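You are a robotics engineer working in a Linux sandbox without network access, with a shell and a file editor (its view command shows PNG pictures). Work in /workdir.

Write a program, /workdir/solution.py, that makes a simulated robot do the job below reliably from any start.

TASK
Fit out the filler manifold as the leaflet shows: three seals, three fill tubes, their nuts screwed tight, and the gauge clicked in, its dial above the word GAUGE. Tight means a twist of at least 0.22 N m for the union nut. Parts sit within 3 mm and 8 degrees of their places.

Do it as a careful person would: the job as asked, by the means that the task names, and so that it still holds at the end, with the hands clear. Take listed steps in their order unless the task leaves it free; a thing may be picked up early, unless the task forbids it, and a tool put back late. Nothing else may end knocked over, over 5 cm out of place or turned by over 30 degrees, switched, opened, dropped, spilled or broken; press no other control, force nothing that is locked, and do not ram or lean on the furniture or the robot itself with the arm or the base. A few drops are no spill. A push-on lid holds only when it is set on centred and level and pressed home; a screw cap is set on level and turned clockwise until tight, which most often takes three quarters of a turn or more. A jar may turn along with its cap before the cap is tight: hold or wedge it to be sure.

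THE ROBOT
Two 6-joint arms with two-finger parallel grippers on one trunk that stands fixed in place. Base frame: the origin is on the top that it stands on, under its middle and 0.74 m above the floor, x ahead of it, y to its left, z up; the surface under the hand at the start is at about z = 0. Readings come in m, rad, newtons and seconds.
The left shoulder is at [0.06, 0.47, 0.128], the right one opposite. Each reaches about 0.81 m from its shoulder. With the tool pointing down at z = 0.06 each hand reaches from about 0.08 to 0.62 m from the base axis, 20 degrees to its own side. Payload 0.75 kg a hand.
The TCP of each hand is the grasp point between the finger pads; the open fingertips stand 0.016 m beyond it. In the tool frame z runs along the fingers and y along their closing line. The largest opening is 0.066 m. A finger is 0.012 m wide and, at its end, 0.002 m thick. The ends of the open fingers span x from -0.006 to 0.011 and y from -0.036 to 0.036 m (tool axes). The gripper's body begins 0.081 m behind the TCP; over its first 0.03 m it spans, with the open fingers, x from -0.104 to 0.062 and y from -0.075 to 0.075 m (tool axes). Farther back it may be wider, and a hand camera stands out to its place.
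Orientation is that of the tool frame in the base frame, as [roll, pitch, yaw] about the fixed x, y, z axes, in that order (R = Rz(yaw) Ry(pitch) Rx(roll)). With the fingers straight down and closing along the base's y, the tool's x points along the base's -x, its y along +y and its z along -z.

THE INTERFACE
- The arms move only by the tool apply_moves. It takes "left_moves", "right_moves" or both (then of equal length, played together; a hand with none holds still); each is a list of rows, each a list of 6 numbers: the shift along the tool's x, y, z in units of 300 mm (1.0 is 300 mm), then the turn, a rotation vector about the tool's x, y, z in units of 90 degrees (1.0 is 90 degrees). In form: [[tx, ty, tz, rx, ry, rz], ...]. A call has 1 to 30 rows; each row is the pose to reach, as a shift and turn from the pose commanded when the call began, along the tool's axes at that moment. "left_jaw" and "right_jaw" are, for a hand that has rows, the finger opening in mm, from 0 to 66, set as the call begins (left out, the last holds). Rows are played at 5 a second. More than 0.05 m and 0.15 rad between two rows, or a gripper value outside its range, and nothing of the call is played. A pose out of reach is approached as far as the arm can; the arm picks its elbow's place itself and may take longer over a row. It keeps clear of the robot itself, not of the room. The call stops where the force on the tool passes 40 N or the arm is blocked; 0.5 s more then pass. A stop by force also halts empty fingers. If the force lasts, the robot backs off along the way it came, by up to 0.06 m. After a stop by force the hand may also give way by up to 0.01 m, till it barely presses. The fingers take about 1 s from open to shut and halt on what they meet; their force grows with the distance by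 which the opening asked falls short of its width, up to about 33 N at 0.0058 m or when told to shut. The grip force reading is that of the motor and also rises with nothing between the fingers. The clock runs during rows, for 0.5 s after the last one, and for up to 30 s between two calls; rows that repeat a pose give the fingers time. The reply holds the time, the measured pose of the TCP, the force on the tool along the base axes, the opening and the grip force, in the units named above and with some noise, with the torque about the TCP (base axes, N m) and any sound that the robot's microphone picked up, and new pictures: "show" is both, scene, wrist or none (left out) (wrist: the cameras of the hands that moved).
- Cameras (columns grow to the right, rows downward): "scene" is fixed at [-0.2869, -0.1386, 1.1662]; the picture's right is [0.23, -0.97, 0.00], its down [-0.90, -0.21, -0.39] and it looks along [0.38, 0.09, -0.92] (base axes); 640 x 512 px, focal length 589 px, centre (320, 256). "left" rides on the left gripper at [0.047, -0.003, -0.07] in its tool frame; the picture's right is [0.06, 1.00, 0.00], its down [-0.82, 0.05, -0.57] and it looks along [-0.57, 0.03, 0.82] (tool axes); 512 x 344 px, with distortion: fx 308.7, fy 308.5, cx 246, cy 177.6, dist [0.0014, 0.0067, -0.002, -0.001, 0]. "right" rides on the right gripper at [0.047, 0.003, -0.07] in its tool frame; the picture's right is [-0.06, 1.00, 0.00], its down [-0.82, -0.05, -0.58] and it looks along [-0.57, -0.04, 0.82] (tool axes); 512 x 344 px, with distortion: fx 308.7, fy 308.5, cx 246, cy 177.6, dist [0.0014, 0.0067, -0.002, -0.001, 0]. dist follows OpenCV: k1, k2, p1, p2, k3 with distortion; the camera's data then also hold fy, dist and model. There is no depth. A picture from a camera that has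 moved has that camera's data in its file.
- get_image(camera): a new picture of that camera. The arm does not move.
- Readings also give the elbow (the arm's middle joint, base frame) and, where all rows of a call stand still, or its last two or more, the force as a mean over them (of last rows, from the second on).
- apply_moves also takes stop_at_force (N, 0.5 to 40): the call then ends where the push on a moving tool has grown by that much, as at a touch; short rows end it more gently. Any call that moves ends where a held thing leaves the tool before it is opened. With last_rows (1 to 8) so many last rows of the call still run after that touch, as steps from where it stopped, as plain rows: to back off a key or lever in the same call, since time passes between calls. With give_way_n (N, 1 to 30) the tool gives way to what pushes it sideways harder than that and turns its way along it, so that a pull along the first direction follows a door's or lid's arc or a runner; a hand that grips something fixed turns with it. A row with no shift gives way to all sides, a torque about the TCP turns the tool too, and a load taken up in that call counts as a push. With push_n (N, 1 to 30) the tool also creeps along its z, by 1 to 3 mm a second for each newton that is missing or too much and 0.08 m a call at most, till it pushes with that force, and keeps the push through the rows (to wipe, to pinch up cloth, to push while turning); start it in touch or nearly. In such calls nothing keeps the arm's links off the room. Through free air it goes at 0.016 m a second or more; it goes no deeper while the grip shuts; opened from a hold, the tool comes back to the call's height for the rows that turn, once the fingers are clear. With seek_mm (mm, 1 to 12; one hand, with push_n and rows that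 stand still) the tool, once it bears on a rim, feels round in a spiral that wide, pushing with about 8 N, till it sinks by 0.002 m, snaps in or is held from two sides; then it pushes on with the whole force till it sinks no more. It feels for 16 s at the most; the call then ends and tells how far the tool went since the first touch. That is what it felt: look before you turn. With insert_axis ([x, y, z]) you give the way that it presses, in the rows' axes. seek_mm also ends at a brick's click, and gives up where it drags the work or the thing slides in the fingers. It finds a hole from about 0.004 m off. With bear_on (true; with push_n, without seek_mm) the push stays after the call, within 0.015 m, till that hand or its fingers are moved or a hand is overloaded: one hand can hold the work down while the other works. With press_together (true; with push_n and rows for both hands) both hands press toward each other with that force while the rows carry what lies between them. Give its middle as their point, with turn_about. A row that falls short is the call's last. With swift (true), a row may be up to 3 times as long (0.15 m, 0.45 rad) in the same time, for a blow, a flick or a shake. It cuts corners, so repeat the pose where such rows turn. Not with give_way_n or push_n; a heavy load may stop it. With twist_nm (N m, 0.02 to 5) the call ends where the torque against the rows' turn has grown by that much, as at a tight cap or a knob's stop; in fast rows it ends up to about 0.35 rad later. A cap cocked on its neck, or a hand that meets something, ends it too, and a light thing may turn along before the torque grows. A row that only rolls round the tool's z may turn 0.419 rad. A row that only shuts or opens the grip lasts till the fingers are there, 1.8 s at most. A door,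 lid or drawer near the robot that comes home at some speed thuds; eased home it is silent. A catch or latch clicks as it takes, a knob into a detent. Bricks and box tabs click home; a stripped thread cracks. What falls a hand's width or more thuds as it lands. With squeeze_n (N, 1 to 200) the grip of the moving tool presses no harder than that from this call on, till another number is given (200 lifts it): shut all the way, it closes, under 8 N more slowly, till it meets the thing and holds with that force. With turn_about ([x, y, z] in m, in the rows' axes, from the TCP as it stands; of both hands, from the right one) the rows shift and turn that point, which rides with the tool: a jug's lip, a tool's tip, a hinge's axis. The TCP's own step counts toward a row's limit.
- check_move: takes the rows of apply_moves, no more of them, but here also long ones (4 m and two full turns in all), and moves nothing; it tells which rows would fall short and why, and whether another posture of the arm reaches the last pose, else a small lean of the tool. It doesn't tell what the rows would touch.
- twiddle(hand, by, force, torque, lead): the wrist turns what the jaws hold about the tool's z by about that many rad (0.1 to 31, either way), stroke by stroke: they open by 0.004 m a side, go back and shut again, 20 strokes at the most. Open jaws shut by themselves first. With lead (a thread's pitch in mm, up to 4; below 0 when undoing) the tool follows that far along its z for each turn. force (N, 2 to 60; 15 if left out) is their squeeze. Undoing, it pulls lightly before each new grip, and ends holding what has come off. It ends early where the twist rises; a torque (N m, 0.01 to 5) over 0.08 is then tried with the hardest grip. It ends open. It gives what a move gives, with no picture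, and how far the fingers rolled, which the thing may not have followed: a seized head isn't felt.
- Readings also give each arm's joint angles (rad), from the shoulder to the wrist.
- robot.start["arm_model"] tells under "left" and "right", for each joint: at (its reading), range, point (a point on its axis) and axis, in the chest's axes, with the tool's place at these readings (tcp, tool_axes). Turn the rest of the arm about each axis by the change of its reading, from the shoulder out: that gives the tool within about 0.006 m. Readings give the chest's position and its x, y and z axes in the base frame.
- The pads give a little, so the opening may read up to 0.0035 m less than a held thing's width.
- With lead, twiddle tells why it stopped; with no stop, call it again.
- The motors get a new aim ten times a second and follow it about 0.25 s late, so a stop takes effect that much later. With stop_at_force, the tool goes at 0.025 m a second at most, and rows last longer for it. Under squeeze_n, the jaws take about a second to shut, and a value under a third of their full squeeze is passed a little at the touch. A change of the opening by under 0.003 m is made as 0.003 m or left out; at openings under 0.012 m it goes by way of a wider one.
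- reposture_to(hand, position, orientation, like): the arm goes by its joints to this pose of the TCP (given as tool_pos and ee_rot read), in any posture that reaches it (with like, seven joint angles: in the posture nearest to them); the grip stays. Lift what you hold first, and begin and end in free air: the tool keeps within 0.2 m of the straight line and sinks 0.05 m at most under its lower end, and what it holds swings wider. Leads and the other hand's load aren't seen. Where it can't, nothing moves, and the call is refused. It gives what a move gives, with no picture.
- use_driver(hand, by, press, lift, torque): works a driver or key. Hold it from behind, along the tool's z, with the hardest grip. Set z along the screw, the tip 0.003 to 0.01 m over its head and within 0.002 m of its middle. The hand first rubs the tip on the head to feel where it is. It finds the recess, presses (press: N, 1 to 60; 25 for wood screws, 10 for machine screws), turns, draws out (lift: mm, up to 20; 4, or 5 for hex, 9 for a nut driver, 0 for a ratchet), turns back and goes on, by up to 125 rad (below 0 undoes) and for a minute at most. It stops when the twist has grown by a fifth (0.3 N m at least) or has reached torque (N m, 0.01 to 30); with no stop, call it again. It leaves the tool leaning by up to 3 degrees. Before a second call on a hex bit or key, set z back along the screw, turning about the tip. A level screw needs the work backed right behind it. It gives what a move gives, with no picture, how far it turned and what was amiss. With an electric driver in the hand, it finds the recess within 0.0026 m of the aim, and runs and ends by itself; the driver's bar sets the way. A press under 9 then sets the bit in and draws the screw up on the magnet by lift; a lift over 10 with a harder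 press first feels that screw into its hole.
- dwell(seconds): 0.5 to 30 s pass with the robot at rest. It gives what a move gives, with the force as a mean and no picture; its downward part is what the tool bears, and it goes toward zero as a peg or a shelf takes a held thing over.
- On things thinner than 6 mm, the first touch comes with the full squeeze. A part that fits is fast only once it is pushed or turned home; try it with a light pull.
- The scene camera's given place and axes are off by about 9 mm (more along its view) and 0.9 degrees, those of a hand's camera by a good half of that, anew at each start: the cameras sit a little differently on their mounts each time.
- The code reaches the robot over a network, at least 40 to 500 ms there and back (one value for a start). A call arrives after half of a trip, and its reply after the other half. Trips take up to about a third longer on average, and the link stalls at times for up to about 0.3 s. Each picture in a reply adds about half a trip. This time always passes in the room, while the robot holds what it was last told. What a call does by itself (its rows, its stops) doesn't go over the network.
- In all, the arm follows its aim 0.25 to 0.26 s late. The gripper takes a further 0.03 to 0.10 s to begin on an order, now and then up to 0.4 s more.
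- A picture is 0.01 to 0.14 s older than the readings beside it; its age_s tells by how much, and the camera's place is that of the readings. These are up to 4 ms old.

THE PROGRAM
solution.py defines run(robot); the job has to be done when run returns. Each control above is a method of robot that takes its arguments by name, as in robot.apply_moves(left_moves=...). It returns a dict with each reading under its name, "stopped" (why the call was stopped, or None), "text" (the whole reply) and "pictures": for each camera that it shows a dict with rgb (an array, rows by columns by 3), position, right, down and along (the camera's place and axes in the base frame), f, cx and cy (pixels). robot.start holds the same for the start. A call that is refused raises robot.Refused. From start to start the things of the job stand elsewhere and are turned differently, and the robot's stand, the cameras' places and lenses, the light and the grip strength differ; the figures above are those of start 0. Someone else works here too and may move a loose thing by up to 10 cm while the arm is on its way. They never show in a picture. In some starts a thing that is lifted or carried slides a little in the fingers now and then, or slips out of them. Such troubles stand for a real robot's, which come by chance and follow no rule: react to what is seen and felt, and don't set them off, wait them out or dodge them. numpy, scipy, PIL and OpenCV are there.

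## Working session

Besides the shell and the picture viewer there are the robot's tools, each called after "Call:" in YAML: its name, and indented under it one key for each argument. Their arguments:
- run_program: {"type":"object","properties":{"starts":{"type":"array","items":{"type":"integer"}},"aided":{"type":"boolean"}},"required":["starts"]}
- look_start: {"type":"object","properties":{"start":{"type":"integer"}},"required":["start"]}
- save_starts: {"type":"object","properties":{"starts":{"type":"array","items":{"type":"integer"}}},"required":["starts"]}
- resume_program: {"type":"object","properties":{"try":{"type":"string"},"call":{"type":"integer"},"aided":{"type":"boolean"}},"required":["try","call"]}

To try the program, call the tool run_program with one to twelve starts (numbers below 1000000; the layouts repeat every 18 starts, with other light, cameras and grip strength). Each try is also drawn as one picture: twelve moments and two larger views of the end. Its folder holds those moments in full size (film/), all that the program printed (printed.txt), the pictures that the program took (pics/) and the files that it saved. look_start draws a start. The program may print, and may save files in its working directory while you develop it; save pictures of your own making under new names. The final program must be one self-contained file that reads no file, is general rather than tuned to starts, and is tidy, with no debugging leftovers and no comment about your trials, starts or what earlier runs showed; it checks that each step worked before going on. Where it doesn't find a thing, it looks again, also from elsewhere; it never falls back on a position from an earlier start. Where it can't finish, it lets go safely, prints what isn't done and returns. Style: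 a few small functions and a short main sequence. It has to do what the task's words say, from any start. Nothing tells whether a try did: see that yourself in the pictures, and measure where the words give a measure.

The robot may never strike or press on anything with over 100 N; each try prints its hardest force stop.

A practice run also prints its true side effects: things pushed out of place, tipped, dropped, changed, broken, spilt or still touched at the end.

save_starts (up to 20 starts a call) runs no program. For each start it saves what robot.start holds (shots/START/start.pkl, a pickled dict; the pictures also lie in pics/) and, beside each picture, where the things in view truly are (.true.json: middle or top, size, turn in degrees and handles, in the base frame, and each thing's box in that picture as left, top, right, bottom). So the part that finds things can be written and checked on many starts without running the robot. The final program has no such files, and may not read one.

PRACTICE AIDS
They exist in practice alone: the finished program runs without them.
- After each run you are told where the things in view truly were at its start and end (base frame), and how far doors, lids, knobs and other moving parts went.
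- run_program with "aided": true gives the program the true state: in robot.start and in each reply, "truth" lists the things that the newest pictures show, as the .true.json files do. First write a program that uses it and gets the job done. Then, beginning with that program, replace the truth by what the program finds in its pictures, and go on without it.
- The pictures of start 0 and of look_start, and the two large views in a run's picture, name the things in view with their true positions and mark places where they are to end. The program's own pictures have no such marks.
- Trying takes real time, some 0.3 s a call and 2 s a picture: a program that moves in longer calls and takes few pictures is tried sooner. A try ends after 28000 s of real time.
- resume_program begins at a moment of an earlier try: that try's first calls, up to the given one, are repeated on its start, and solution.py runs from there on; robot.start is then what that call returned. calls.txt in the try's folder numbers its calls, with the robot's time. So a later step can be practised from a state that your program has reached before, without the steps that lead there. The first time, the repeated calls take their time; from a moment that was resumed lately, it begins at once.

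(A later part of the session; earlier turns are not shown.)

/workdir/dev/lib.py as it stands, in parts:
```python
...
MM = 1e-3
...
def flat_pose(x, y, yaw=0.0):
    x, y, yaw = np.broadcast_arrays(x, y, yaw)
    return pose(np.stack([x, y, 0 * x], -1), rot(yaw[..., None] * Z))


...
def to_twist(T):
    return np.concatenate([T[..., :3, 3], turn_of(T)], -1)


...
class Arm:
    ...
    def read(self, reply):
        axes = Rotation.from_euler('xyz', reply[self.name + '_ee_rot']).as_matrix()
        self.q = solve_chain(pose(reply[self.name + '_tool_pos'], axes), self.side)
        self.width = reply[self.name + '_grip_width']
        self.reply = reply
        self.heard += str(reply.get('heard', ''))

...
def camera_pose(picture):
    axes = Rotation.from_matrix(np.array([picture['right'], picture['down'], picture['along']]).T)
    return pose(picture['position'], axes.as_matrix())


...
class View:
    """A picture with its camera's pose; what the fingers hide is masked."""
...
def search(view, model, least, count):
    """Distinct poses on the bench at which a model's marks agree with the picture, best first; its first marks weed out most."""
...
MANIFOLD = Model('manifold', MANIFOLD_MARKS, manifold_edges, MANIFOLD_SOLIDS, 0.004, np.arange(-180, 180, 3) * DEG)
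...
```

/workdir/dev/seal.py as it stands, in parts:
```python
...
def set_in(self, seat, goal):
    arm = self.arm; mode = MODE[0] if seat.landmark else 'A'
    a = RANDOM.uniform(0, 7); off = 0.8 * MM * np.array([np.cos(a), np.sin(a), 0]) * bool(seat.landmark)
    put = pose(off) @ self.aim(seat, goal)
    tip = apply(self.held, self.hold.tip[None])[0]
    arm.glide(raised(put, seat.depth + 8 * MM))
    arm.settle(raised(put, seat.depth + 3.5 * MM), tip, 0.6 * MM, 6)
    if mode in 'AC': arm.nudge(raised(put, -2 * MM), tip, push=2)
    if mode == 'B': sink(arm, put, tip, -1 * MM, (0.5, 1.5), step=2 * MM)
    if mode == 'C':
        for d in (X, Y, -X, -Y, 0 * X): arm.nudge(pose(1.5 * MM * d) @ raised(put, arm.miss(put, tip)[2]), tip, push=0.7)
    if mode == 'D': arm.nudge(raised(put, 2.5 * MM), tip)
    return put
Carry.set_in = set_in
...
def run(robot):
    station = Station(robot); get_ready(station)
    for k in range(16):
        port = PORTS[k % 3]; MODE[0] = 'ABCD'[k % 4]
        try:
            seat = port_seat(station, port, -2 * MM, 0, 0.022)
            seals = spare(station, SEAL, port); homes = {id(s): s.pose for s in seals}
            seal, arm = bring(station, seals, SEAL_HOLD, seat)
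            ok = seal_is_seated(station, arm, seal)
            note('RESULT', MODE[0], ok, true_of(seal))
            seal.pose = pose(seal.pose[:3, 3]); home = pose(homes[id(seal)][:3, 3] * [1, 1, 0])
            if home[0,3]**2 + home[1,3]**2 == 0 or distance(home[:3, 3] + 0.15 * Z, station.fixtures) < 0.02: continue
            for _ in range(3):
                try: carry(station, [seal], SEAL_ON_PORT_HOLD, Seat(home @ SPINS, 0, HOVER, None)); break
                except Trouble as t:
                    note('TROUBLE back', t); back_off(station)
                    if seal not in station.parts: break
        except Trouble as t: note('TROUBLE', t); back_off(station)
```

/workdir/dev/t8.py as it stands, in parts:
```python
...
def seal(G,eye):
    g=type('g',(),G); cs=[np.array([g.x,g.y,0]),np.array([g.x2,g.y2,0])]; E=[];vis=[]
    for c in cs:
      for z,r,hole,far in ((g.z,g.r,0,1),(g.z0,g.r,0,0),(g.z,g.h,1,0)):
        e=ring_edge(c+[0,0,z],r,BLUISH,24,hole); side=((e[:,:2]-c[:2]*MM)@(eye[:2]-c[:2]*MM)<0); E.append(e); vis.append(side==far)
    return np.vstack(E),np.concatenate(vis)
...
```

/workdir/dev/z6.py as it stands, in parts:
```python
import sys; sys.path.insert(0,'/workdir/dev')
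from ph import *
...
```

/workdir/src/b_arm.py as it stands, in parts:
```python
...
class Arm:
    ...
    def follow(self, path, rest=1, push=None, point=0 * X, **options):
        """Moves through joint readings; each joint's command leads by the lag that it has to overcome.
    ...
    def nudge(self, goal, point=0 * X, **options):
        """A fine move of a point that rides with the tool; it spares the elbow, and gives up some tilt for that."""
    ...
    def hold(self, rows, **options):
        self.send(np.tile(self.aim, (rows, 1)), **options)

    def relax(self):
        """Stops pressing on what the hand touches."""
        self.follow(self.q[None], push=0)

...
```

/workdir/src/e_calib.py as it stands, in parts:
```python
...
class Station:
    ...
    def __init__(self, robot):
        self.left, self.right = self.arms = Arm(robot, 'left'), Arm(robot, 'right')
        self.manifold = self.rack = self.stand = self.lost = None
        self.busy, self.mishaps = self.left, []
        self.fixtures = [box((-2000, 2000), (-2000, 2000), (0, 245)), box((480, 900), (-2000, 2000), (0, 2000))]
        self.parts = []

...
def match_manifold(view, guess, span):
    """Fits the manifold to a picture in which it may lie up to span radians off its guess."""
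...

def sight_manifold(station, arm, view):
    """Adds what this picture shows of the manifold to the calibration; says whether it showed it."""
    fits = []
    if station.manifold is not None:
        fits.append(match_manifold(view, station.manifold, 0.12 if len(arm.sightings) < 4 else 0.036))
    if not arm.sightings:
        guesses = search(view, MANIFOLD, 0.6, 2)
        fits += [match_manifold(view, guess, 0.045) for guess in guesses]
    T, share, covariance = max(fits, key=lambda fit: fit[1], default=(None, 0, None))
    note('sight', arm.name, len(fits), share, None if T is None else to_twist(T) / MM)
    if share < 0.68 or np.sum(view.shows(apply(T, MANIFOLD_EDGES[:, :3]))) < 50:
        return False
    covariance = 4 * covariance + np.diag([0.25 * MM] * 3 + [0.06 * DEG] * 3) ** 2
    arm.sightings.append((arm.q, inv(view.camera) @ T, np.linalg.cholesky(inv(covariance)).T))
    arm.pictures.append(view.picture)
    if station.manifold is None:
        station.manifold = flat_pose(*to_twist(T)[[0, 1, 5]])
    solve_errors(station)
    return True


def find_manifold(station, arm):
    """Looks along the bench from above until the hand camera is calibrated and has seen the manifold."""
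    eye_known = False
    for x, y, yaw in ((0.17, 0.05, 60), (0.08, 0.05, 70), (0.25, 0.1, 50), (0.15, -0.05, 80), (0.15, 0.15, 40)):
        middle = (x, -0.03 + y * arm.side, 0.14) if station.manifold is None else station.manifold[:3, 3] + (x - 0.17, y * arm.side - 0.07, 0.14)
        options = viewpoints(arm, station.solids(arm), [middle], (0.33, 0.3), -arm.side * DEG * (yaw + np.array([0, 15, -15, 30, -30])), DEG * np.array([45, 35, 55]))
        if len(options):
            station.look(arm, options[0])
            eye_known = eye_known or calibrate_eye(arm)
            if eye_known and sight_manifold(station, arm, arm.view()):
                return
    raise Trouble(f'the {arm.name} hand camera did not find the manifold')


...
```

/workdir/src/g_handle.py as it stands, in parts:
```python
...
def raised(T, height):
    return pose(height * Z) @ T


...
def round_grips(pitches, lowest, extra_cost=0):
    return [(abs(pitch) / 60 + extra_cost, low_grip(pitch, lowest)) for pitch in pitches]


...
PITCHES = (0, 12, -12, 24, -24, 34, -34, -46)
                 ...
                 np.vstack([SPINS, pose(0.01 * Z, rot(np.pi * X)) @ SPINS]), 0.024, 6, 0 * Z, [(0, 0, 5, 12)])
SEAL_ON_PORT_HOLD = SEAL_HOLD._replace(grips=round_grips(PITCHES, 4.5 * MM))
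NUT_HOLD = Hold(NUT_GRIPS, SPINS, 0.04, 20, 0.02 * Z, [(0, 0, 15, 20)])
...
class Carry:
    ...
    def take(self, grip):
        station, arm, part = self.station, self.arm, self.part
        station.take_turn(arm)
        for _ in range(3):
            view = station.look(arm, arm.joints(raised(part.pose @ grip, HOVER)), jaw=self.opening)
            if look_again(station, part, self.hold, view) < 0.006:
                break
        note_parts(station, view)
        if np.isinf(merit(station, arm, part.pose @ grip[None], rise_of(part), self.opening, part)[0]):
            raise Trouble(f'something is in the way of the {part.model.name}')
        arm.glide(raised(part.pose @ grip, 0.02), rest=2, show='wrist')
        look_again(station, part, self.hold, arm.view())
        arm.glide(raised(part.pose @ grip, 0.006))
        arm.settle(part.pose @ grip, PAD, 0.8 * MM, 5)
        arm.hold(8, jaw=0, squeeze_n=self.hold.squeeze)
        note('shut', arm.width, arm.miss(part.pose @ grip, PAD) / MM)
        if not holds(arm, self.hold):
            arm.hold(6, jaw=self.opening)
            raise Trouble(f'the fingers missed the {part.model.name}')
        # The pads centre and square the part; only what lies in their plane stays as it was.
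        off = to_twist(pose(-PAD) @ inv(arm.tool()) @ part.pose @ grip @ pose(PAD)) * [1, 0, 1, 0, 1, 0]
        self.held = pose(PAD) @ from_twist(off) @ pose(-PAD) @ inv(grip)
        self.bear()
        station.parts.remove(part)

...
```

```bash
cd /workdir; cat src/b_arm.py
```

```text
# ---------------------------------------------------------------- the arm

OPEN = 0.066

# Balls (x, y, z, radius) in the tool frame; a finger's y counts from its pad.
FINGER_BALLS = MM * np.array([
    (1, 1.5, 13, 3), (6.5, 1.5, 13, 3), (-1, 3, 4, 4.5), (7, 4, 4, 5), (-6, 6, -10, 7), (7, 8, -10, 8),
    (-11, 9, -28, 10), (11, 11, -28, 11), (-12, 12, -52, 14), (12, 12, -52, 14)])
HAND_BALLS = MM * np.array([
    (-80, 0, -113, 33), (0, -58, -90, 23), (0, 58, -90, 23), (52, 0, -84, 18), (0, -30, -90, 23), (0, 0, -90, 23),
    (0, 30, -90, 23), (-45, 0, -125, 22), (0, 0, -125, 36), (0, 0, -160, 34), (0, 0, -200, 38)])
NO_BALLS = np.zeros((0, 4))

# How far a joint trails its command: by gravity (per N m), by friction, and by friction that grows with gravity.
SAG = MM * np.array([0, 2.5, 2.3, 13, 2, 0])
FRICTION = MM * np.array([2.2, 3.8, 8, 2.8, 3.5, 2.7])
LOADED_FRICTION = MM * np.array([0, 1.5, 0, 0, 0, 0])
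STIFFNESS = np.array([70, 240, 210, 40, 80, 10])


class Arm:
    """One arm: its readings, its calibration, and moves that allow for the friction of its joints."""

    def __init__(self, robot, name):
        self.robot, self.name, self.side = robot, name, 1 if name == 'left' else -1
        self.errors = np.zeros(len(ERROR_SPREAD))
        self.sightings, self.pictures = [], []
        self.load, self.heard = NO_BALLS, ''
        self.read(robot.start)
        self.eye = inv(chain(self.q, self.side)[0]) @ camera_pose(robot.start['pictures'][name])
        self.forget_aim()

    def read(self, reply):
        axes = Rotation.from_euler('xyz', reply[self.name + '_ee_rot']).as_matrix()
        self.q = solve_chain(pose(reply[self.name + '_tool_pos'], axes), self.side)
        self.width = reply[self.name + '_grip_width']
        self.reply = reply
        self.heard += str(reply.get('heard', ''))

    def clicked(self):
        return 'snap' in self.heard or 'click' in self.heard

    def lag(self, q, way):
        """Command minus reading of joints at q that last moved this way (from -1 to 1)."""
        torque = gravity_torque(q, self.side)
        return way * (FRICTION + LOADED_FRICTION * np.abs(torque)) - SAG * torque

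    def forget_aim(self):
        """After a move of the robot's own, the command is known only from the readings."""
        self.aim = self.q + self.lag(self.q, 0)

    def tool(self, q=None):
        return true_pose(self.q if q is None else q, self.side, self.errors)

    def joints(self, T):
        """The readings at which the tool truly has these poses."""
        q = solve_chain(inv(foot_error(self.side, self.errors)) @ T @ inv(from_twist(self.errors[16:])), self.side)
        q = q - joint_errors(q - self.errors[:6], self.side, self.errors)
        q[..., 5] = (q[..., 5] + np.pi) % (2 * np.pi) - np.pi
        return q

    def slack(self, q):
        """How far the nearest joint is from its limit."""
        both = np.stack([q, q + self.errors[:6]])
        return np.minimum(both - JOINT_LOW, JOINT_HIGH - both).min((0, -1))

    def solids(self):
        _, points, _ = chain(self.q + self.errors[:6], self.side)
        return [rod(points[1] / MM, points[2] / MM, 50), rod(points[2] / MM, points[4] / MM, 50),
                *placed(self.tool(), [box((-104, 70), (-80, 80), (-240, 16))])]

    def clearance(self, q, solids, width=None, load=None):
        """The least gap between the arm, with what it holds, and the solids or the arm itself."""
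        finger = FINGER_BALLS + [0, (self.width if width is None else width) / 2, 0, 0]
        balls = np.vstack([HAND_BALLS, finger, finger * [1, -1, 1, 1], self.load if load is None else load])
        points = apply(foot_error(self.side, self.errors), chain(q + self.errors[:6], self.side)[1])
        hand = apply(self.tool(q), balls[:, :3])
        share = np.array([0, 0.2, 0.4, 0.6, 0.8])[:, None]
        elbow = points[..., 2:3, :]
        links = np.concatenate([elbow + share * (points[..., 4:5, :] - elbow),
                                elbow + share[1:3] * (points[..., 1:2, :] - elbow)], -2)
        radii = np.array([0.05, 0.04, 0.035, 0.035, 0.032, 0.045, 0.045])
        own = norm(hand[..., :4, None, :] - links[..., None, :, :]) - balls[:4, 3:] - radii
        gaps = distance(np.concatenate([hand, links[..., :6, :]], -2), solids) - np.r_[balls[:, 3], radii[:6]]
        return np.minimum(gaps.min(-1), own.min((-1, -2)) + 0.01)

    def send(self, aims, jaw=None, **options):
        """Plays commanded joint angles, one row each."""
        if jaw is not None:
            options[self.name + '_jaw'] = float(jaw / MM)
        for first in range(0, len(aims), 20):
            part = aims[first:first + 20]
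            steps = inv(chain(self.aim, self.side)[0]) @ chain(part, self.side)[0]
            rows = to_twist(steps) / np.repeat([0.3, np.pi / 2], 3)
            shown = options if first + 20 >= len(aims) else {**options, 'show': 'none'}
            try:
                self.read(self.robot.apply_moves(**{self.name + '_moves': rows.tolist()}, **shown))
            except self.robot.Refused as refusal:
                raise Trouble(f'a move of the {self.name} arm was refused: {refusal}') from None
            self.aim = part[-1]
            if self.reply['stopped'] or np.abs(self.aim - self.q).max() > 0.2:
                self.aim = self.q
                raise Trouble(f"the {self.name} arm was held up: {self.reply['stopped'] or 'out of reach'}")
            if 'out of reach' in self.reply['text']:
                self.forget_aim()

    def follow(self, path, rest=1, push=None, point=0 * X, **options):
        """Moves through joint readings; each joint's command leads by the lag that it has to overcome.

        With push, the move may end in touch, and the point that rides with the tool bears down with that force.
        """
        steps = np.diff(np.vstack([self.q, path]), axis=0)
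        aims = path + self.lag(path, np.clip(steps * len(path) / (2 * MM), -1, 1))
        aims -= (push or 0) * self.jacobian(point)[2] / STIFFNESS
        self.send(np.vstack([aims] + [aims[-1]] * rest), **options)
        if push is None:
            self.aim = self.aim - 0.5 * np.clip(path[-1] - self.q, -0.012, 0.012)

    def jacobian(self, point):
        _, points, axes = chain(self.q + self.errors[:6], self.side)
        return np.hstack([np.cross(axes, apply(self.tool(), point[None]) - points), axes]).T

    def nudge(self, goal, point=0 * X, **options):
        """A fine move of a point that rides with the tool; it spares the elbow, and gives up some tilt for that."""
        weights = np.array([1, 1, 0.5, 0.04, 0.04, 0.02])
        wanted = weights * np.r_[-self.miss(goal, point), turn_of(goal @ inv(self.tool()))]
        slopes = weights[:, None] * self.jacobian(point)
        damping = np.array([0.02, 0.02, 0.02 if np.abs(self.joints(goal) - self.q)[2] > 0.018 else 1, 0.04, 0.02, 0.02])
        step = np.linalg.solve(slopes.T @ slopes + np.diag(damping ** 2), slopes.T @ wanted)
        self.follow((self.q + step)[None], point=point, **options)

    def hold(self, rows, **options):
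        self.send(np.tile(self.aim, (rows, 1)), **options)

    def relax(self):
        """Stops pressing on what the hand touches."""
        self.follow(self.q[None], push=0)

    def line(self, start, goal, step):
        """Joint readings along the straight way between two tool poses."""
        shift, turn = goal[:3, 3] - start[:3, 3], turn_of(goal @ inv(start))
        count = int(max(norm(shift) / step, norm(turn) / (4 * step))) + 1
        share = np.arange(1, count + 1)[:, None] / count
        return self.joints(pose(start[:3, 3] + share * shift, rot(share * turn) @ start[:3, :3]))

    def glide(self, goal, step=0.012, **options):
        path = self.line(self.tool(), goal, step)
        if self.slack(path).min() < -0.035:
            raise Trouble(f'the {self.name} arm cannot reach there')
        self.follow(path, **options)

    def miss(self, goal, point=0 * X):
        """Where a point that rides with the tool is, less where it would be with the tool at the goal."""
        return (self.tool() - goal)[:3] @ np.r_[point, 1]

    def settle(self, goal, point=0 * X, within=0.5 * MM, tries=8):
        for k in range(tries):
            self.nudge(goal, point)
            if norm(self.miss(goal, point) * [1, 1, 0.3]) < within:
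                break
        note('settle', k + 1, self.miss(goal, point) / MM)
        if norm(self.miss(goal, point)) > 5 * MM:
            raise Trouble(f'the {self.name} arm fell short')

    def travel(self, goal, solids, step=0.035, **options):
        """Goes to joint readings by a way that keeps clear of the solids."""
        corners = find_way(self, goal, solids)
        path = []
        for a, b in zip(corners, corners[1:]):
            tools = chain(np.linspace(a, b, 21), self.side)[0]
            moves = to_twist(inv(tools[:-1]) @ tools[1:])
            rows = 20 * max(norm(moves[:, :3]).max() / step, norm(moves[:, 3:]).max() / 0.115)
            path.extend(np.linspace(a, b, int(max(rows, np.abs(b - a).max() / 0.15)) + 2)[1:])
            path.append(b)
        self.follow(np.array(path[:-1]), **options)

    def view(self):
        return View(self.reply['pictures'][self.name], self.tool() @ self.eye, finger_outlines(self.eye, self.width))


def find_way(arm, goal, solids, margin=0.022):
    """Corners of a free way in joint space: a lazy search through random postures."""
    ends = np.array([arm.q, goal])
    room = arm.clearance(ends, solids) - 0.002

    def free(a, b):
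        q = np.linspace(a, b, int(norm((b - a) * weights) / 0.012) + 3)
        wanted = (room + 0.12 * norm((q[:, None] - ends) * weights)).min(1)
        return np.all(arm.clearance(q, solids) > np.minimum(wanted, margin))

    weights = np.array([0.5, 0.5, 0.4, 0.2, 0.2, 0.1])
    if free(*ends):
        return ends
    anchors = np.vstack([ends, ends * [1, 0, 0, 0, 0, 1] + [0, -0.7, 1.9, 0, 1.3, 0]])
    for spread in (0.2, 0.35, 0.6):
        nodes = RANDOM.dirichlet([0.4, 0.4, 0.2, 0.2], 500) @ anchors + RANDOM.normal(0, spread, (500, 6)) * RANDOM.random((500, 1))
        nodes = np.vstack([ends, nodes[(arm.slack(nodes) > 0) & (arm.clearance(nodes, solids) > margin)][:120]])
        cost = norm((nodes[:, None] - nodes) * weights) + 0.03
        checked = {}
        for _ in range(500):
            after = dijkstra(cost, indices=1, return_predecessors=True)[1]
            if after[0] < 0:
                break
            way = [0]
            while way[-1] != 1:
                way.append(after[way[-1]])
            for a, b in zip(way, way[1:]):
                if not checked.get((a, b)) and not checked.setdefault((a, b), free(nodes[a], nodes[b])):
                    cost[a, b] = cost[b, a] = 0
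                    break
            else:
                return nodes[way]
    raise Trouble(f'the {arm.name} arm has no free way')
```

```bash
cd /workdir; python3 - <<'E'
import glob,re,collections,numpy as np
rows=[]
for f in sorted(glob.glob('runs/038_*/notes.txt')):
    L=open(f).read().split('\n'); z=None
    for i,l in enumerate(L):
        m=re.search(r'plan seal \S+ (\w+) pitch (\S+) \[(.*?)\]',l)
        if m: arm=m.group(1); pitch=float(m.group(2))
        m=re.search(r'again seal \S+ (\S+)',l)
        if m: onport=m.group(1)=='1'
        m=re.search(r'settle (\d+) \[(.*?)\]',l)
        if m: k=int(m.group(1)); sm=np.array(m.group(2).split(),float)
        m=re.search(r'shut (\S+) \[(.*?)\]',l)
        if m: rows.append((f[9:17],arm,onport,pitch,k,sm[2],float(m.group(1)),float(m.group(2).split()[2])))
for on in (False,True):
    r=[x for x in rows if x[2]==on]
    a=np.array([x[4:] for x in r]); print(on,len(r),'settle z',np.percentile(a[:,1],[2,10,50,90,98]).round(1),'shut z',np.percentile(a[:,3],[2,10,50,90,98]).round(1),'k',np.bincount(a[:,0].astype(int)))
r=[x for x in rows if x[2]]
for lo,hi in((-9,-3),(-3,-2),(-2,-1),(-1,0),(0,1),(1,9)):
    q=[x for x in r if lo<=x[7]<hi]; print(lo,hi,len(q),sum(x[6]>0.028 for x in q),sum(x[6]<0.018 for x in q))
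print([ (x[0][-3:],x[1][0],int(x[3]),x[4],round(x[5],1),round(x[7],1)) for x in r if x[6]>0.028])
E
sed -n '/^\[14[3-9]\]/p;/^\[15[0-9]\]/p;/^\[16[0-2]\]/p' runs/038_start91/notes.txt | cut -c1-170
```

```text
False 140 settle z [-1.6 -0.9  0.   0.9  1.6] shut z [-3.1 -2.  -0.4  1.8  4.8] k [ 0 58 36 25  8 13]
True 180 settle z [-2.1 -1.5 -0.1  1.3  2. ] shut z [-4.4 -3.3 -0.8  2.9  4.3] k [  0 100  39  21   8  12]
-9 -3 24 23 0
-3 -2 14 9 0
-2 -1 48 4 0
-1 0 25 2 0
0 1 28 0 0
1 9 41 0 2
[('100', 'r', 0, 1, np.float64(-2.0), -3.8), ('100', 'r', 12, 1, np.float64(-1.9), -3.1), ('100', 'r', 0, 3, np.float64(-1.4), -2.9), ('101', 'l', 0, 1, np.float64(-1.4), -4.2), ('90/', 'r', 0, 1, np.float64(-1.4), -3.3), ('91/', 'l', 24, 1, np.float64(-0.8), -4.3), ('91/', 'l', 0, 2, np.float64(-1.5), -2.1), ('91/', 'l', 0, 1, np.float64(-0.8), -4.8), ('91/', 'l', 0, 1, np.float64(-0.1), -1.8), ('91/', 'l', 0, 1, np.float64(-0.9), -3.4), ('91/', 'l', 0, 1, np.float64(-2.0), -4.7), ('91/', 'l', 0, 1, np.float64(-1.1), -3.4), ('91/', 'l', -24, 5, np.float64(-3.0), -3.3), ('91/', 'l', -24, 1, np.float64(-1.8), -4.6), ('91/', 'r', 0, 1, np.float64(-1.3), -1.6), ('91/', 'l', 0, 1, np.float64(1.3), -1.7), ('91/', 'r', 0, 1, np.float64(0.5), -0.8), ('92/', 'l', 0, 1, np.float64(0.3), -1.8), ('92/', 'l', 0, 5, np.float64(-3.5), -3.5), ('92/', 'l', 0, 1, np.float64(-0.2), -3.4), ('92/', 'r', 12, 1, np.float64(-1.2), -3.2), ('93/', 'r', 0, 1, np.float64(-1.2), -3.5), ('93/', 'r', 0, 1, np.float64(-0.9), -3.5), ('93/', 'r', 0, 1, np.float64(-2.1), -3.8), ('93/', 'r', 0, 1, np.float64(0.6), -2.3), ('93/', 'r', 0, 1, np.float64(-1.3), -2.0), ('96/', 'r', 0, 4, np.float64(0.4), -3.9), ('96/', 'r', 0, 3, np.float64(-1.6), -3.2), ('96/', 'r', 0, 1, np.float64(-1.4), -2.4), ('97/', 'l', 0, 1, np.float64(-2.3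), -3.8), ('97/', 'l', 0, 1, np.float64(-0.7), -0.6), ('97/', 'l', 0, 1, np.float64(-2.1), -4.1), ('97/', 'l', 0, 1, np.float64(-0.7), -2.2), ('98/', 'l', 0, 1, np.float64(-0.8), -4.5), ('98/', 'l', 0, 1, np.float64(-1.5), -2.9), ('98/', 'r', 0, 2, np.float64(-0.3), -2.4), ('98/', 'r', 0, 1, np.float64(-2.1), -3.4), ('98/', 'r', 0, 1, np.float64(-2.1), -3.0)]
[144] drift 0.71 [-0.345  0.076  0.046] [0.078 0.207 0.147]
[144] drift 0.9211 [-0.1   -0.302  0.221] [0.07  0.096 0.106]
[144] seated? 0.9143 [-0.357  0.515 -0.631 55.745 -2.766  0.   ] ([0.21, -0.085, 0.153], 0, 102.0)
[144] RESULT C True ([0.21, -0.085, 0.153], 0, 102.0)
[144] plan seal -0.9691 left pitch 24.0 [1.203 0.546 1.041 0.286 1.253 2.416] [1.441 0.198 2.14  0.506 0.529 2.129]
[145] again seal 0.9111 1 [ 0.082 -0.759  0.216 -0.     0.     0.   ]
[146] again seal 0.8 1 [ 0.019 -0.265  0.277  0.     0.    -0.   ]
[148] settle 1 [ 0.55   0.015 -0.827]
[149] shut 0.0294 [ 0.758  0.867 -4.275]
[150] TROUBLE back the fingers missed the seal
[152] plan seal -1.0586 left pitch 24.0 [ 1.425  0.59   0.966 -0.327  1.338 -2.167] [1.441 0.198 2.14  0.506 0.529 2.129]
[155] again seal 0.9565 1 [ 0.213  0.02   0.214 -0.     0.    -0.   ]
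[156] again seal 0.9778 1 [-0.256 -0.311  0.286 -0.     0.    -0.   ]
[160] settle 3 [0.166 0.072 2.217]
[161] shut 0.0 [-0.295 -0.439  6.664]
[162] TROUBLE back the fingers missed the seal
```

```bash
cd /workdir; python3 - <<'E'
import sys; sys.path.insert(0,'/workdir/dev'); from sub import *
sub('b_arm.py','''    def relax(self):
        """Stops pressing on what the hand touches."""
        self.follow(self.q[None], push=0)
''','''    def relax(self, rows=2, **options):
        """Stays where it is, without creeping on or pressing on what the hand touches."""
        self.follow(self.q[None], rows - 1, push=0, **options)
''')
sub('g_handle.py','arm.hold(8, jaw=0, squeeze_n=self.hold.squeeze)','arm.relax(8, jaw=0, squeeze_n=self.hold.squeeze)')
sub('g_handle.py','round_grips(PITCHES, 4.5 * MM))','round_grips(PITCHES, 5.5 * MM))')
sub('e_calib.py','''        self.manifold = self.rack = self.stand = self.lost = None
''','''        self.manifold = glimpse_manifold(robot.start['pictures']['scene'])
        self.rack = self.stand = self.lost = None
''')
sub('e_calib.py','''def sight_manifold(station, arm, view):''','''def glimpse_manifold(picture):
    """Roughly where the scene camera shows the manifold, or None if too much of it is hidden."""
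    view = View(picture, camera_pose(picture))
    fits = [match_manifold(view, guess, 0.009) for guess in search(view, MANIFOLD, 0.5, 6)]
    T, share, _ = max(fits, key=lambda fit: fit[1], default=(None, 0, None))
    return flat_pose(*to_twist(T)[[0, 1, 5]]) if share > 0.75 else None


def sight_manifold(station, arm, view):''')
sub('e_calib.py','''    for x, y, yaw in ((0.17, 0.05, 60), (0.08, 0.05, 70), (0.25, 0.1, 50), (0.15, -0.05, 80), (0.15, 0.15, 40)):
        middle = (x, -0.03 + y * arm.side, 0.14) if station.manifold is None else station.manifold[:3, 3] + (x - 0.17, y * arm.side - 0.07, 0.14)
''','''    for x, y, yaw in ((0, 0.04, 60), (-0.09, 0.04, 70), (0, -0.06, 80), (0.08, 0.08, 50), (-0.02, 0.13, 40), (0.04, -0.12, 70)):
        middle = (np.array([0.17, 0.02, 0]) if station.manifold is None else station.manifold[:3, 3]) + (x, y * arm.side - 0.07, 0.14)
''')
s=open('dev/seal.py').read()
s=s.replace("if mode in 'AC':","if mode in 'AC':").replace("if mode == 'B':","if mode in 'BD':").replace("if mode == 'C':","if mode in 'CD':").replace("    if mode == 'D': arm.nudge(raised(put, 2.5 * MM), tip)\n","")
s=s.replace("'ABCD'[k % 4]","'BCDB'[k % 4] if k < 12 else 'CD'[k % 2]")
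open('dev/seal.py','w').write(s)
E
grep -n "relax" src/*.py; dev/build.sh seal
```

```text
src/b_arm.py:135:    def relax(self, rows=2, **options):
src/g_handle.py:203:        arm.relax(8, jaw=0, squeeze_n=self.hold.squeeze)
src/g_handle.py:311:        self.arm.relax()
src/h_job.py:138:        arm.relax()
1915 solution.py
```

Call:
run_program:
  starts: [95,91,93,98,113,111,103,106]
  aided: true

```text
start 95: the program ran to its end; ended at 1337 s after 704 calls; force stops 0; side effects: none; picture: runs/039_start95/film.png
truly, at the start (base frame, m): tube seal middle [0.174, 0.348, 0.005], turned -164.0 degrees; fill tube middle [0.085, 0.21, 0.089], turned -90.0 degrees; tube seal middle [0.28, 0.066, 0.005], turned 155.0 degrees; fill tube middle [0.15, 0.21, 0.089], turned -90.0 degrees; tube seal middle [0.141, -0.354, 0.005], turned 21.0 degrees; fill tube middle [0.215, 0.21, 0.089], turned -90.0 degrees; union nut middle [0.234, -0.298, 0.012], turned -96.0 degrees; union nut middle [-0.039, -0.264, 0.012], turned -86.0 degrees; union nut middle [0.351, -0.114, 0.012], turned 110.0 degrees; pressure gauge middle [0.037, -0.254, 0.012], turned -176.0 degrees; leaflet middle [0.423, -0.48, 0.133], turned -88.0 degrees
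truly, at the end (base frame, m): tube seal middle [0.174, 0.348, 0.005], turned -164.0 degrees; fill tube middle [0.085, 0.21, 0.089], turned -90.0 degrees; tube seal middle [0.282, 0.067, 0.005], turned 142.0 degrees; fill tube middle [0.15, 0.21, 0.089], turned -90.0 degrees; tube seal middle [0.141, -0.354, 0.005], turned 21.0 degrees; fill tube middle [0.215, 0.21, 0.089], turned -90.0 degrees; union nut middle [0.234, -0.298, 0.012], turned -96.0 degrees; union nut middle [-0.039, -0.264, 0.012], turned -86.0 degrees; union nut middle [0.351, -0.114, 0.012], turned 110.0 degrees; pressure gauge middle [0.037, -0.254, 0.012], turned -176.0 degrees; leaflet middle [0.423, -0.48, 0.133], turned -88.0 degrees

start 91: the program ran to its end; ended at 1245 s after 645 calls; force stops 0; side effects: none; picture: runs/039_start91/film.png
truly, at the start (base frame, m): tube seal middle [0.011, 0.093, 0.005], turned -125.0 degrees; fill tube middle [0.135, 0.26, 0.089], turned -90.0 degrees; tube seal middle [0.059, 0.063, 0.005], turned 86.0 degrees; fill tube middle [0.2, 0.26, 0.089], turned -90.0 degrees; tube seal middle [0.296, 0.189, 0.005], turned -47.0 degrees; fill tube middle [0.265, 0.26, 0.089], turned -90.0 degrees; union nut middle [0.246, -0.269, 0.012], turned -145.0 degrees; union nut middle [0.139, -0.018, 0.012], turned -118.0 degrees; union nut middle [0.037, -0.169, 0.012], turned 139.0 degrees; pressure gauge middle [0.323, -0.131, 0.012], turned -63.0 degrees; leaflet middle [0.514, -0.374, 0.133], turned -89.0 degrees
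truly, at the end (base frame, m): tube seal middle [0.011, 0.093, 0.005], turned -125.0 degrees; fill tube middle [0.135, 0.26, 0.089], turned -90.0 degrees; tube seal middle [0.059, 0.063, 0.005], turned 86.0 degrees; fill tube middle [0.2, 0.26, 0.089], turned -90.0 degrees; tube seal middle [0.329, 0.095, 0.005], turned 70.0 degrees; fill tube middle [0.265, 0.26, 0.089], turned -90.0 degrees; union nut middle [0.246, -0.269, 0.012], turned -145.0 degrees; union nut middle [0.139, -0.018, 0.012], turned -118.0 degrees; union nut middle [0.037, -0.169, 0.012], turned 139.0 degrees; pressure gauge middle [0.323, -0.131, 0.012], turned -63.0 degrees; leaflet middle [0.514, -0.374, 0.133], turned -89.0 degrees

start 93: the program ran to its end; ended at 1281 s after 673 calls; force stops 0; side effects: none; picture: runs/039_start93/film.png
truly, at the start (base frame, m): tube seal middle [0.107, -0.157, 0.005], turned 21.0 degrees; fill tube middle [0.135, 0.21, 0.089], turned -90.0 degrees; tube seal middle [0.345, -0.229, 0.005], turned -107.0 degrees; fill tube middle [0.2, 0.21, 0.089], turned -90.0 degrees; tube seal middle [0.316, -0.184, 0.005], turned -174.0 degrees; fill tube middle [0.265, 0.21, 0.089], turned -90.0 degrees; union nut middle [0.097, -0.326, 0.012], turned 42.0 degrees; union nut middle [0.23, -0.323, 0.012], turned -173.0 degrees; union nut middle [0.024, -0.185, 0.012], turned -65.0 degrees; pressure gauge middle [0.307, -0.47, 0.018], turned 96.0 degrees; leaflet middle [0.499, -0.355, 0.133], turned -88.0 degrees
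truly, at the end (base frame, m): tube seal middle [0.107, -0.157, 0.005], turned 21.0 degrees; fill tube middle [0.135, 0.21, 0.089], turned -90.0 degrees; tube seal middle [0.345, -0.229, 0.005], turned -107.0 degrees; fill tube middle [0.2, 0.21, 0.089], turned -90.0 degrees; tube seal middle [0.317, -0.186, 0.005], turned -177.0 degrees; fill tube middle [0.265, 0.21, 0.089], turned -90.0 degrees; union nut middle [0.097, -0.326, 0.012], turned 42.0 degrees; union nut middle [0.23, -0.323, 0.012], turned -173.0 degrees; union nut middle [0.024, -0.185, 0.012], turned -65.0 degrees; leaflet middle [0.499, -0.355, 0.133], turned -88.0 degrees

start 98: the program ran to its end; ended at 1424 s after 662 calls; force stops 0; side effects: none; picture: runs/039_start98/film.png
truly, at the start (base frame, m): tube seal middle [0.311, 0.097, 0.005], turned -148.0 degrees; fill tube middle [0.135, 0.26, 0.089], turned -90.0 degrees; tube seal middle [0.381, 0.287, 0.005], turned 87.0 degrees; fill tube middle [0.2, 0.26, 0.089], turned -90.0 degrees; tube seal middle [0.11, -0.081, 0.005], turned -112.0 degrees; fill tube middle [0.265, 0.26, 0.089], turned -90.0 degrees; union nut middle [0.094, -0.169, 0.012], turned 89.0 degrees; union nut middle [0.378, -0.056, 0.012], turned 133.0 degrees; union nut middle [0.03, -0.284, 0.012], turned 62.0 degrees; pressure gauge middle [0.24, -0.473, 0.012], turned -173.0 degrees; leaflet middle [0.507, -0.332, 0.133], turned -87.0 degrees
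truly, at the end (base frame, m): tube seal middle [0.313, 0.097, 0.005], turned -65.0 degrees; fill tube middle [0.135, 0.26, 0.089], turned -90.0 degrees; fill tube middle [0.2, 0.26, 0.089], turned -90.0 degrees; tube seal middle [0.109, -0.081, 0.005], turned -25.0 degrees; fill tube middle [0.265, 0.26, 0.089], turned -90.0 degrees; union nut middle [0.094, -0.169, 0.012], turned 89.0 degrees; union nut middle [0.378, -0.056, 0.012], turned 133.0 degrees; union nut middle [0.03, -0.284, 0.012], turned 62.0 degrees; pressure gauge middle [0.24, -0.473, 0.012], turned -173.0 degrees; leaflet middle [0.507, -0.332, 0.133], turned -87.0 degrees

start 113: the program ran to its end; ended at 1339 s after 686 calls; force stops 0; side effects: none; picture: runs/039_start113/film.png
truly, at the start (base frame, m): tube seal middle [0.174, 0.348, 0.005], turned -164.0 degrees; fill tube middle [0.085, 0.21, 0.089], turned -90.0 degrees; fill tube middle [0.15, 0.21, 0.089], turned -90.0 degrees; fill tube middle [0.215, 0.21, 0.089], turned -90.0 degrees; union nut middle [0.234, -0.298, 0.012], turned -96.0 degrees; union nut middle [-0.039, -0.264, 0.012], turned -86.0 degrees; union nut middle [0.351, -0.114, 0.012], turned 110.0 degrees; pressure gauge middle [0.037, -0.254, 0.012], turned -176.0 degrees; leaflet middle [0.423, -0.48, 0.133], turned -88.0 degrees
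truly, at the end (base frame, m): tube seal middle [0.174, 0.348, 0.005], turned -164.0 degrees; fill tube middle [0.085, 0.21, 0.089], turned -90.0 degrees; tube seal middle [0.281, 0.066, 0.005], turned 93.0 degrees; fill tube middle [0.15, 0.21, 0.089], turned -90.0 degrees; fill tube middle [0.215, 0.21, 0.089], turned -90.0 degrees; union nut middle [0.234, -0.298, 0.012], turned -96.0 degrees; union nut middle [-0.039, -0.264, 0.012], turned -86.0 degrees; pressure gauge middle [0.037, -0.254, 0.012], turned -176.0 degrees; leaflet middle [0.423, -0.48, 0.133], turned -88.0 degrees

start 111: the program ran to its end; ended at 1165 s after 670 calls; force stops 0; side effects: none; picture: runs/039_start111/film.png
truly, at the start (base frame, m): tube seal middle [0.107, -0.157, 0.005], turned 21.0 degrees; fill tube middle [0.135, 0.21, 0.089], turned -90.0 degrees; tube seal middle [0.345, -0.229, 0.005], turned -107.0 degrees; fill tube middle [0.2, 0.21, 0.089], turned -90.0 degrees; tube seal middle [0.316, -0.184, 0.005], turned -174.0 degrees; fill tube middle [0.265, 0.21, 0.089], turned -90.0 degrees; union nut middle [0.097, -0.326, 0.012], turned 42.0 degrees; union nut middle [0.23, -0.323, 0.012], turned -173.0 degrees; union nut middle [0.024, -0.185, 0.012], turned -65.0 degrees; pressure gauge middle [0.307, -0.47, 0.018], turned 96.0 degrees; leaflet middle [0.499, -0.355, 0.133], turned -88.0 degrees
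truly, at the end (base frame, m): tube seal middle [0.107, -0.157, 0.005], turned 21.0 degrees; fill tube middle [0.135, 0.21, 0.089], turned -90.0 degrees; tube seal middle [0.345, -0.229, 0.005], turned -107.0 degrees; fill tube middle [0.2, 0.21, 0.089], turned -90.0 degrees; tube seal middle [0.315, -0.185, 0.005], turned -177.0 degrees; fill tube middle [0.265, 0.21, 0.089], turned -90.0 degrees; union nut middle [0.097, -0.326, 0.012], turned 42.0 degrees; union nut middle [0.23, -0.323, 0.012], turned -173.0 degrees; union nut middle [0.024, -0.185, 0.012], turned -65.0 degrees; pressure gauge middle [0.307, -0.47, 0.018], turned 96.0 degrees; leaflet middle [0.499, -0.355, 0.133], turned -88.0 degrees

start 103: the program ran to its end; ended at 1303 s after 616 calls; force stops 0; side effects: none; picture: runs/039_start103/film.png
truly, at the start (base frame, m): tube seal middle [0.285, 0.394, 0.005], turned 172.0 degrees; fill tube middle [0.135, 0.31, 0.089], turned -90.0 degrees; tube seal middle [0.348, 0.197, 0.005], turned 156.0 degrees; fill tube middle [0.2, 0.31, 0.089], turned -90.0 degrees; tube seal middle [0.109, -0.006, 0.005], turned -16.0 degrees; fill tube middle [0.265, 0.31, 0.089], turned -90.0 degrees; union nut middle [0.342, -0.155, 0.012], turned -68.0 degrees; union nut middle [0.202, -0.429, 0.012], turned -103.0 degrees; union nut middle [0.361, -0.01, 0.012], turned -89.0 degrees; pressure gauge middle [0.309, -0.068, 0.012], turned 65.0 degrees; leaflet middle [0.511, -0.327, 0.133], turned -91.0 degrees
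truly, at the end (base frame, m): tube seal middle [0.285, 0.394, 0.005], turned 172.0 degrees; fill tube middle [0.135, 0.31, 0.089], turned -90.0 degrees; tube seal middle [0.348, 0.196, 0.005], turned 145.0 degrees; fill tube middle [0.2, 0.31, 0.089], turned -90.0 degrees; tube seal middle [0.21, -0.035, 0.153], turned -54.0 degrees; fill tube middle [0.265, 0.31, 0.089], turned -90.0 degrees; union nut middle [0.342, -0.155, 0.012], turned -68.0 degrees; union nut middle [0.202, -0.429, 0.012], turned -103.0 degrees; union nut middle [0.361, -0.01, 0.012], turned -89.0 degrees; pressure gauge middle [0.309, -0.068, 0.012], turned 65.0 degrees; leaflet middle [0.511, -0.327, 0.133], turned -91.0 degrees

start 106: the program ran to its end; ended at 1366 s after 682 calls; force stops 0; side effects: none; picture: runs/039_start106/film.png
truly, at the start (base frame, m): tube seal middle [0.404, 0.215, 0.005], turned -71.0 degrees; fill tube middle [0.135, 0.31, 0.089], turned -90.0 degrees; tube seal middle [0.117, 0.185, 0.005], turned 85.0 degrees; fill tube middle [0.2, 0.31, 0.089], turned -90.0 degrees; tube seal middle [0.325, 0.079, 0.005], turned -1.0 degrees; fill tube middle [0.265, 0.31, 0.089], turned -90.0 degrees; union nut middle [0.094, 0.028, 0.012], turned 108.0 degrees; union nut middle [0.365, -0.083, 0.012], turned 41.0 degrees; union nut middle [0.242, -0.219, 0.012], turned 38.0 degrees; pressure gauge middle [0.348, -0.217, 0.012], turned 8.0 degrees; leaflet middle [0.511, -0.357, 0.133], turned -90.0 degrees
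truly, at the end (base frame, m): fill tube middle [0.135, 0.31, 0.089], turned -90.0 degrees; tube seal middle [0.117, 0.185, 0.005], turned 85.0 degrees; fill tube middle [0.2, 0.31, 0.089], turned -90.0 degrees; tube seal middle [0.325, 0.077, 0.005], turned 75.0 degrees; fill tube middle [0.265, 0.31, 0.089], turned -90.0 degrees; union nut middle [0.094, 0.028, 0.012], turned 108.0 degrees; union nut middle [0.365, -0.083, 0.012], turned 41.0 degrees; union nut middle [0.242, -0.219, 0.012], turned 38.0 degrees; pressure gauge middle [0.348, -0.217, 0.012], turned 8.0 degrees; leaflet middle [0.511, -0.357, 0.133], turned -90.0 degrees
```

```bash
cd /workdir; cat > dev/b3.py <<'E'
import glob,re,collections,numpy as np,sys
R=sys.argv[1]
c=collections.defaultdict(lambda:[0,0,0]); rows=[]
for f in sorted(glob.glob(f'runs/{R}_*/notes.txt')):
    for l in open(f):
        m=re.search(r'RESULT (\w) (\w+) \(\[(.*?)\], (\d+)',l)
        if m:
            z=float(m.group(3).split(',')[2]); tilt=int(m.group(4)); tilt=min(tilt,180-tilt)
            bad = tilt>2 or z>0.1535
            c[m.group(1)][0]+=1; c[m.group(1)][1]+=bad; c[m.group(1)][2]+= (m.group(2)=='True')==bad
        m=re.search(r'again seal \S+ (\S+)',l)
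        if m: onport=m.group(1)=='1'
        m=re.search(r'settle (\d+) \[(.*?)\]',l)
        if m: k=int(m.group(1)); sm=np.array(m.group(2).split(),float)
        m=re.search(r'shut (\S+) \[(.*?)\]',l)
        if m: rows.append((onport,k,sm[2],float(m.group(1)),float(m.group(2).split()[2]),np.hypot(*map(float,m.group(2).split()[:2]))))
print(dict(c))
for on in (False,True):
    a=np.array([x[1:] for x in rows if x[0]==on])
    if len(a): print(on,len(a),'settle z',np.percentile(a[:,1],[2,10,50,90,98]).round(1),'shut z',np.percentile(a[:,3],[2,10,50,90,98]).round(1),'xy',np.percentile(a[:,4],[50,90,98]).round(1),'wide',(a[:,2]>0.028).sum(),'narrow',(a[:,2]<0.018).sum())
E
python3 dev/b3.py 039; python3 dev/b3.py 038;  grep -H TROUBLE runs/039_*/notes.txt | cut -c10-120; grep -h -m1 sight runs/039_*/notes.txt | cut -c1-100
```

```text
{'B': [46, 6, 4], 'C': [39, 1, 0], 'D': [40, 5, 3]}
False 123 settle z [-1.5 -0.6 -0.   0.9  1.6] shut z [-1.6 -0.5  0.3  1.5  3.1] xy [0.7 1.2 1.6] wide 0 narrow 0
True 129 settle z [-1.9 -1.3 -0.1  1.1  2.3] shut z [-2.1 -1.4  0.1  1.5  3.5] xy [0.5 1.1 1.3] wide 1 narrow 3
{'A': [35, 4, 0], 'B': [35, 2, 0], 'C': [34, 2, 0], 'D': [35, 6, 0]}
False 140 settle z [-1.6 -0.9  0.   0.9  1.6] shut z [-3.1 -2.  -0.4  1.8  4.8] xy [0.8 1.9 2.7] wide 0 narrow 0
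True 180 settle z [-2.1 -1.5 -0.1  1.3  2. ] shut z [-4.4 -3.3 -0.8  2.9  4.3] xy [0.6 1.4 2. ] wide 38 narrow 2
start103/notes.txt:[259] TROUBLE the right arm was held up: stopped in row 6 (right hand): the held thing left 
start91/notes.txt:[51] TROUBLE the seal is not where it was
start91/notes.txt:[585] TROUBLE back the fingers missed the seal
start93/notes.txt:[407] TROUBLE back the fingers missed the seal
start95/notes.txt:[384] TROUBLE the right arm fell short
start95/notes.txt:[460] TROUBLE back the fingers missed the seal
start95/notes.txt:[470] TROUBLE back the fingers missed the seal
[5] sight left 3 0.9529 [218.429  39.017  -0.959  -0.234 -14.697  13.28 ]
[6] sight left 3 0.9381 [153.703  38.499  -4.118 -34.359 150.189  38.131]
[5] sight left 3 0.9226 [184.658 -62.672   0.875 -21.514  76.485  19.427]
[7] sight left 3 0.7941 [158.416 -36.8    -8.26   45.11   12.386 -24.772]
[6] sight left 3 0.8918 [200.3    -8.534  -5.749   3.637  29.537  22.644]
[7] sight left 3 0.7608 [185.026 -61.681  -0.933 -18.109  76.591  19.346]
[6] sight left 3 0.8705 [157.079 -37.313  -7.684  41.364  18.87  -25.493]
[6] sight left 3 0.7471 [217.327 -25.002  11.63  -21.927 -45.485 -48.71 ]
```

```bash
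cd /workdir; python3 - <<'E'
import glob,re
for f in sorted(glob.glob('runs/039_*/notes.txt')):
    L=open(f).read().split('\n')
    for i,l in enumerate(L):
        m=re.search(r'RESULT (\w) (\w+) \(\[(.*?)\], (\d+)',l)
        if m:
            z=float(m.group(3).split(',')[2]); tilt=int(m.group(4)); tilt=min(tilt,180-tilt)
            if tilt>2 or z>0.1535 or m.group(2)=='False': print(f[9:17],l[:70],L[i-1][:90])
E
sed -n '/^\[37[5-9]\]/p;/^\[38[0-4]\]/p' runs/039_start95/notes.txt | cut -c1-150
```

```text
start103 [365] RESULT B True ([0.21, -0.036, 0.155], 8, -48.0) [365] seated? 1.0 [  0.58   -0.066   0.443  -2.678 -70.634   0.   ] ([0.21, -0.036, 0.155]
start106 [70] RESULT B False ([0.21, 0.114, 0.153], 0, -11.0) [70] seated? 0.7703 [ -0.678   0.329   0.203 207.24   27.757  -0.   ] ([0.21, 0.114, 0.153
start106 [195] RESULT B False ([0.21, 0.115, 0.153], 0, 28.0) [195] seated? 0.7821 [  0.263   0.192  -0.089 114.248  21.198   0.   ] ([0.21, 0.115, 0.15
start106 [321] RESULT D False ([0.21, 0.114, 0.153], 0, 42.0) [321] seated? 0.8228 [ -0.679   0.435  -0.109 171.888  41.068  -0.   ] ([0.21, 0.114, 0.15
start106 [583] RESULT D False ([0.21, 0.039, 0.153], 0, 47.0) [583] seated? 1.0 [ 0.089  0.306  1.98  24.72   0.83   0.   ] ([0.21, 0.039, 0.153], 0, 47
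start106 [667] RESULT D False ([0.211, 0.114, 0.153], 0, 56.0) [667] seated? 0.75 [ -0.805   0.143   0.182 153.144  21.264  -0.   ] ([0.211, 0.114, 0.153
start111 [183] RESULT B False ([0.211, 0.015, 0.155], 9, -164.0) [183] seated? 0.9692 [ -0.879  -0.312   1.955 -63.884 151.088   0.   ] ([0.211, 0.015, 0.1
start111 [655] RESULT D False ([0.211, 0.015, 0.155], 9, -155.0) [655] seated? 0.9692 [ -1.176  -0.429   1.903 -80.296 151.422  -0.   ] ([0.211, 0.015, 0.1
start113 [70] RESULT B False ([0.161, 0.015, 0.155], 9, 135.0) [70] seated? 0.9692 [ -0.34    0.889   2.061 170.152  78.585   0.   ] ([0.161, 0.015, 0.15
start113 [152] RESULT D False ([0.16, -0.138, 0.155], 12, 156.0) [152] seated? 0.9861 [ -2.948   0.558   2.107   4.004 185.187   0.   ] ([0.16, -0.138, 0.1
start91/ [346] RESULT B False ([0.209, -0.085, 0.153], 0, -26.0) [346] seated? 0.8052 [  1.079  -1.381   1.01   25.795 120.885   0.   ] ([0.209, -0.085, 0.
start93/ [72] RESULT B False ([0.213, 0.014, 0.155], 15, -154.0) [72] seated? 1.0 [ -3.009  -0.652   2.761 -78.311 233.697   0.   ] ([0.213, 0.014, 0.155],
start93/ [184] RESULT B False ([0.211, 0.014, 0.155], 9, -143.0) [184] seated? 0.9848 [ -1.003   0.086   2.128 -16.612 152.131  -0.   ] ([0.211, 0.014, 0.1
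start93/ [575] RESULT D False ([0.212, -0.062, 0.155], 13, 169.0) [575] seated? 1.0 [ -2.636   0.391   2.505   4.605 199.741  -0.   ] ([0.212, -0.062, 0.155
start95/ [518] RESULT B False ([0.16, -0.134, 0.155], 9, 109.0) [518] seated? 0.9265 [ -1.076   0.605   2.001  51.501 169.26    0.   ] ([0.16, -0.134, 0.1
start95/ [600] RESULT D False ([0.159, -0.059, 0.155], 9, 109.0) [600] seated? 0.8986 [ -1.202   0.372   2.338  30.62  171.653  -0.   ] ([0.159, -0.059, 0.
start98/ [118] RESULT C False ([0.211, -0.01, 0.155], 8, -115.0) [118] seated? 0.9545 [ -1.04    0.57    1.369 101.46  141.95   -0.   ] ([0.211, -0.01, 0.1
start98/ [563] RESULT D False ([0.212, -0.01, 0.155], 10, -80.0) [563] seated? 0.9701 [ -1.795   0.605   1.475  78.089 158.221   0.   ] ([0.212, -0.01, 0.1
[377] again seal 0.9375 1.0 [-0.138 -0.865  0.736  0.     0.     0.   ]
[378] again seal 0.9388 1.0 [ 0.299 -0.177  0.448  0.     0.     0.   ]
[384] settle 5 [-0.787 -2.336 -4.74 ]
[384] TROUBLE the right arm fell short
```

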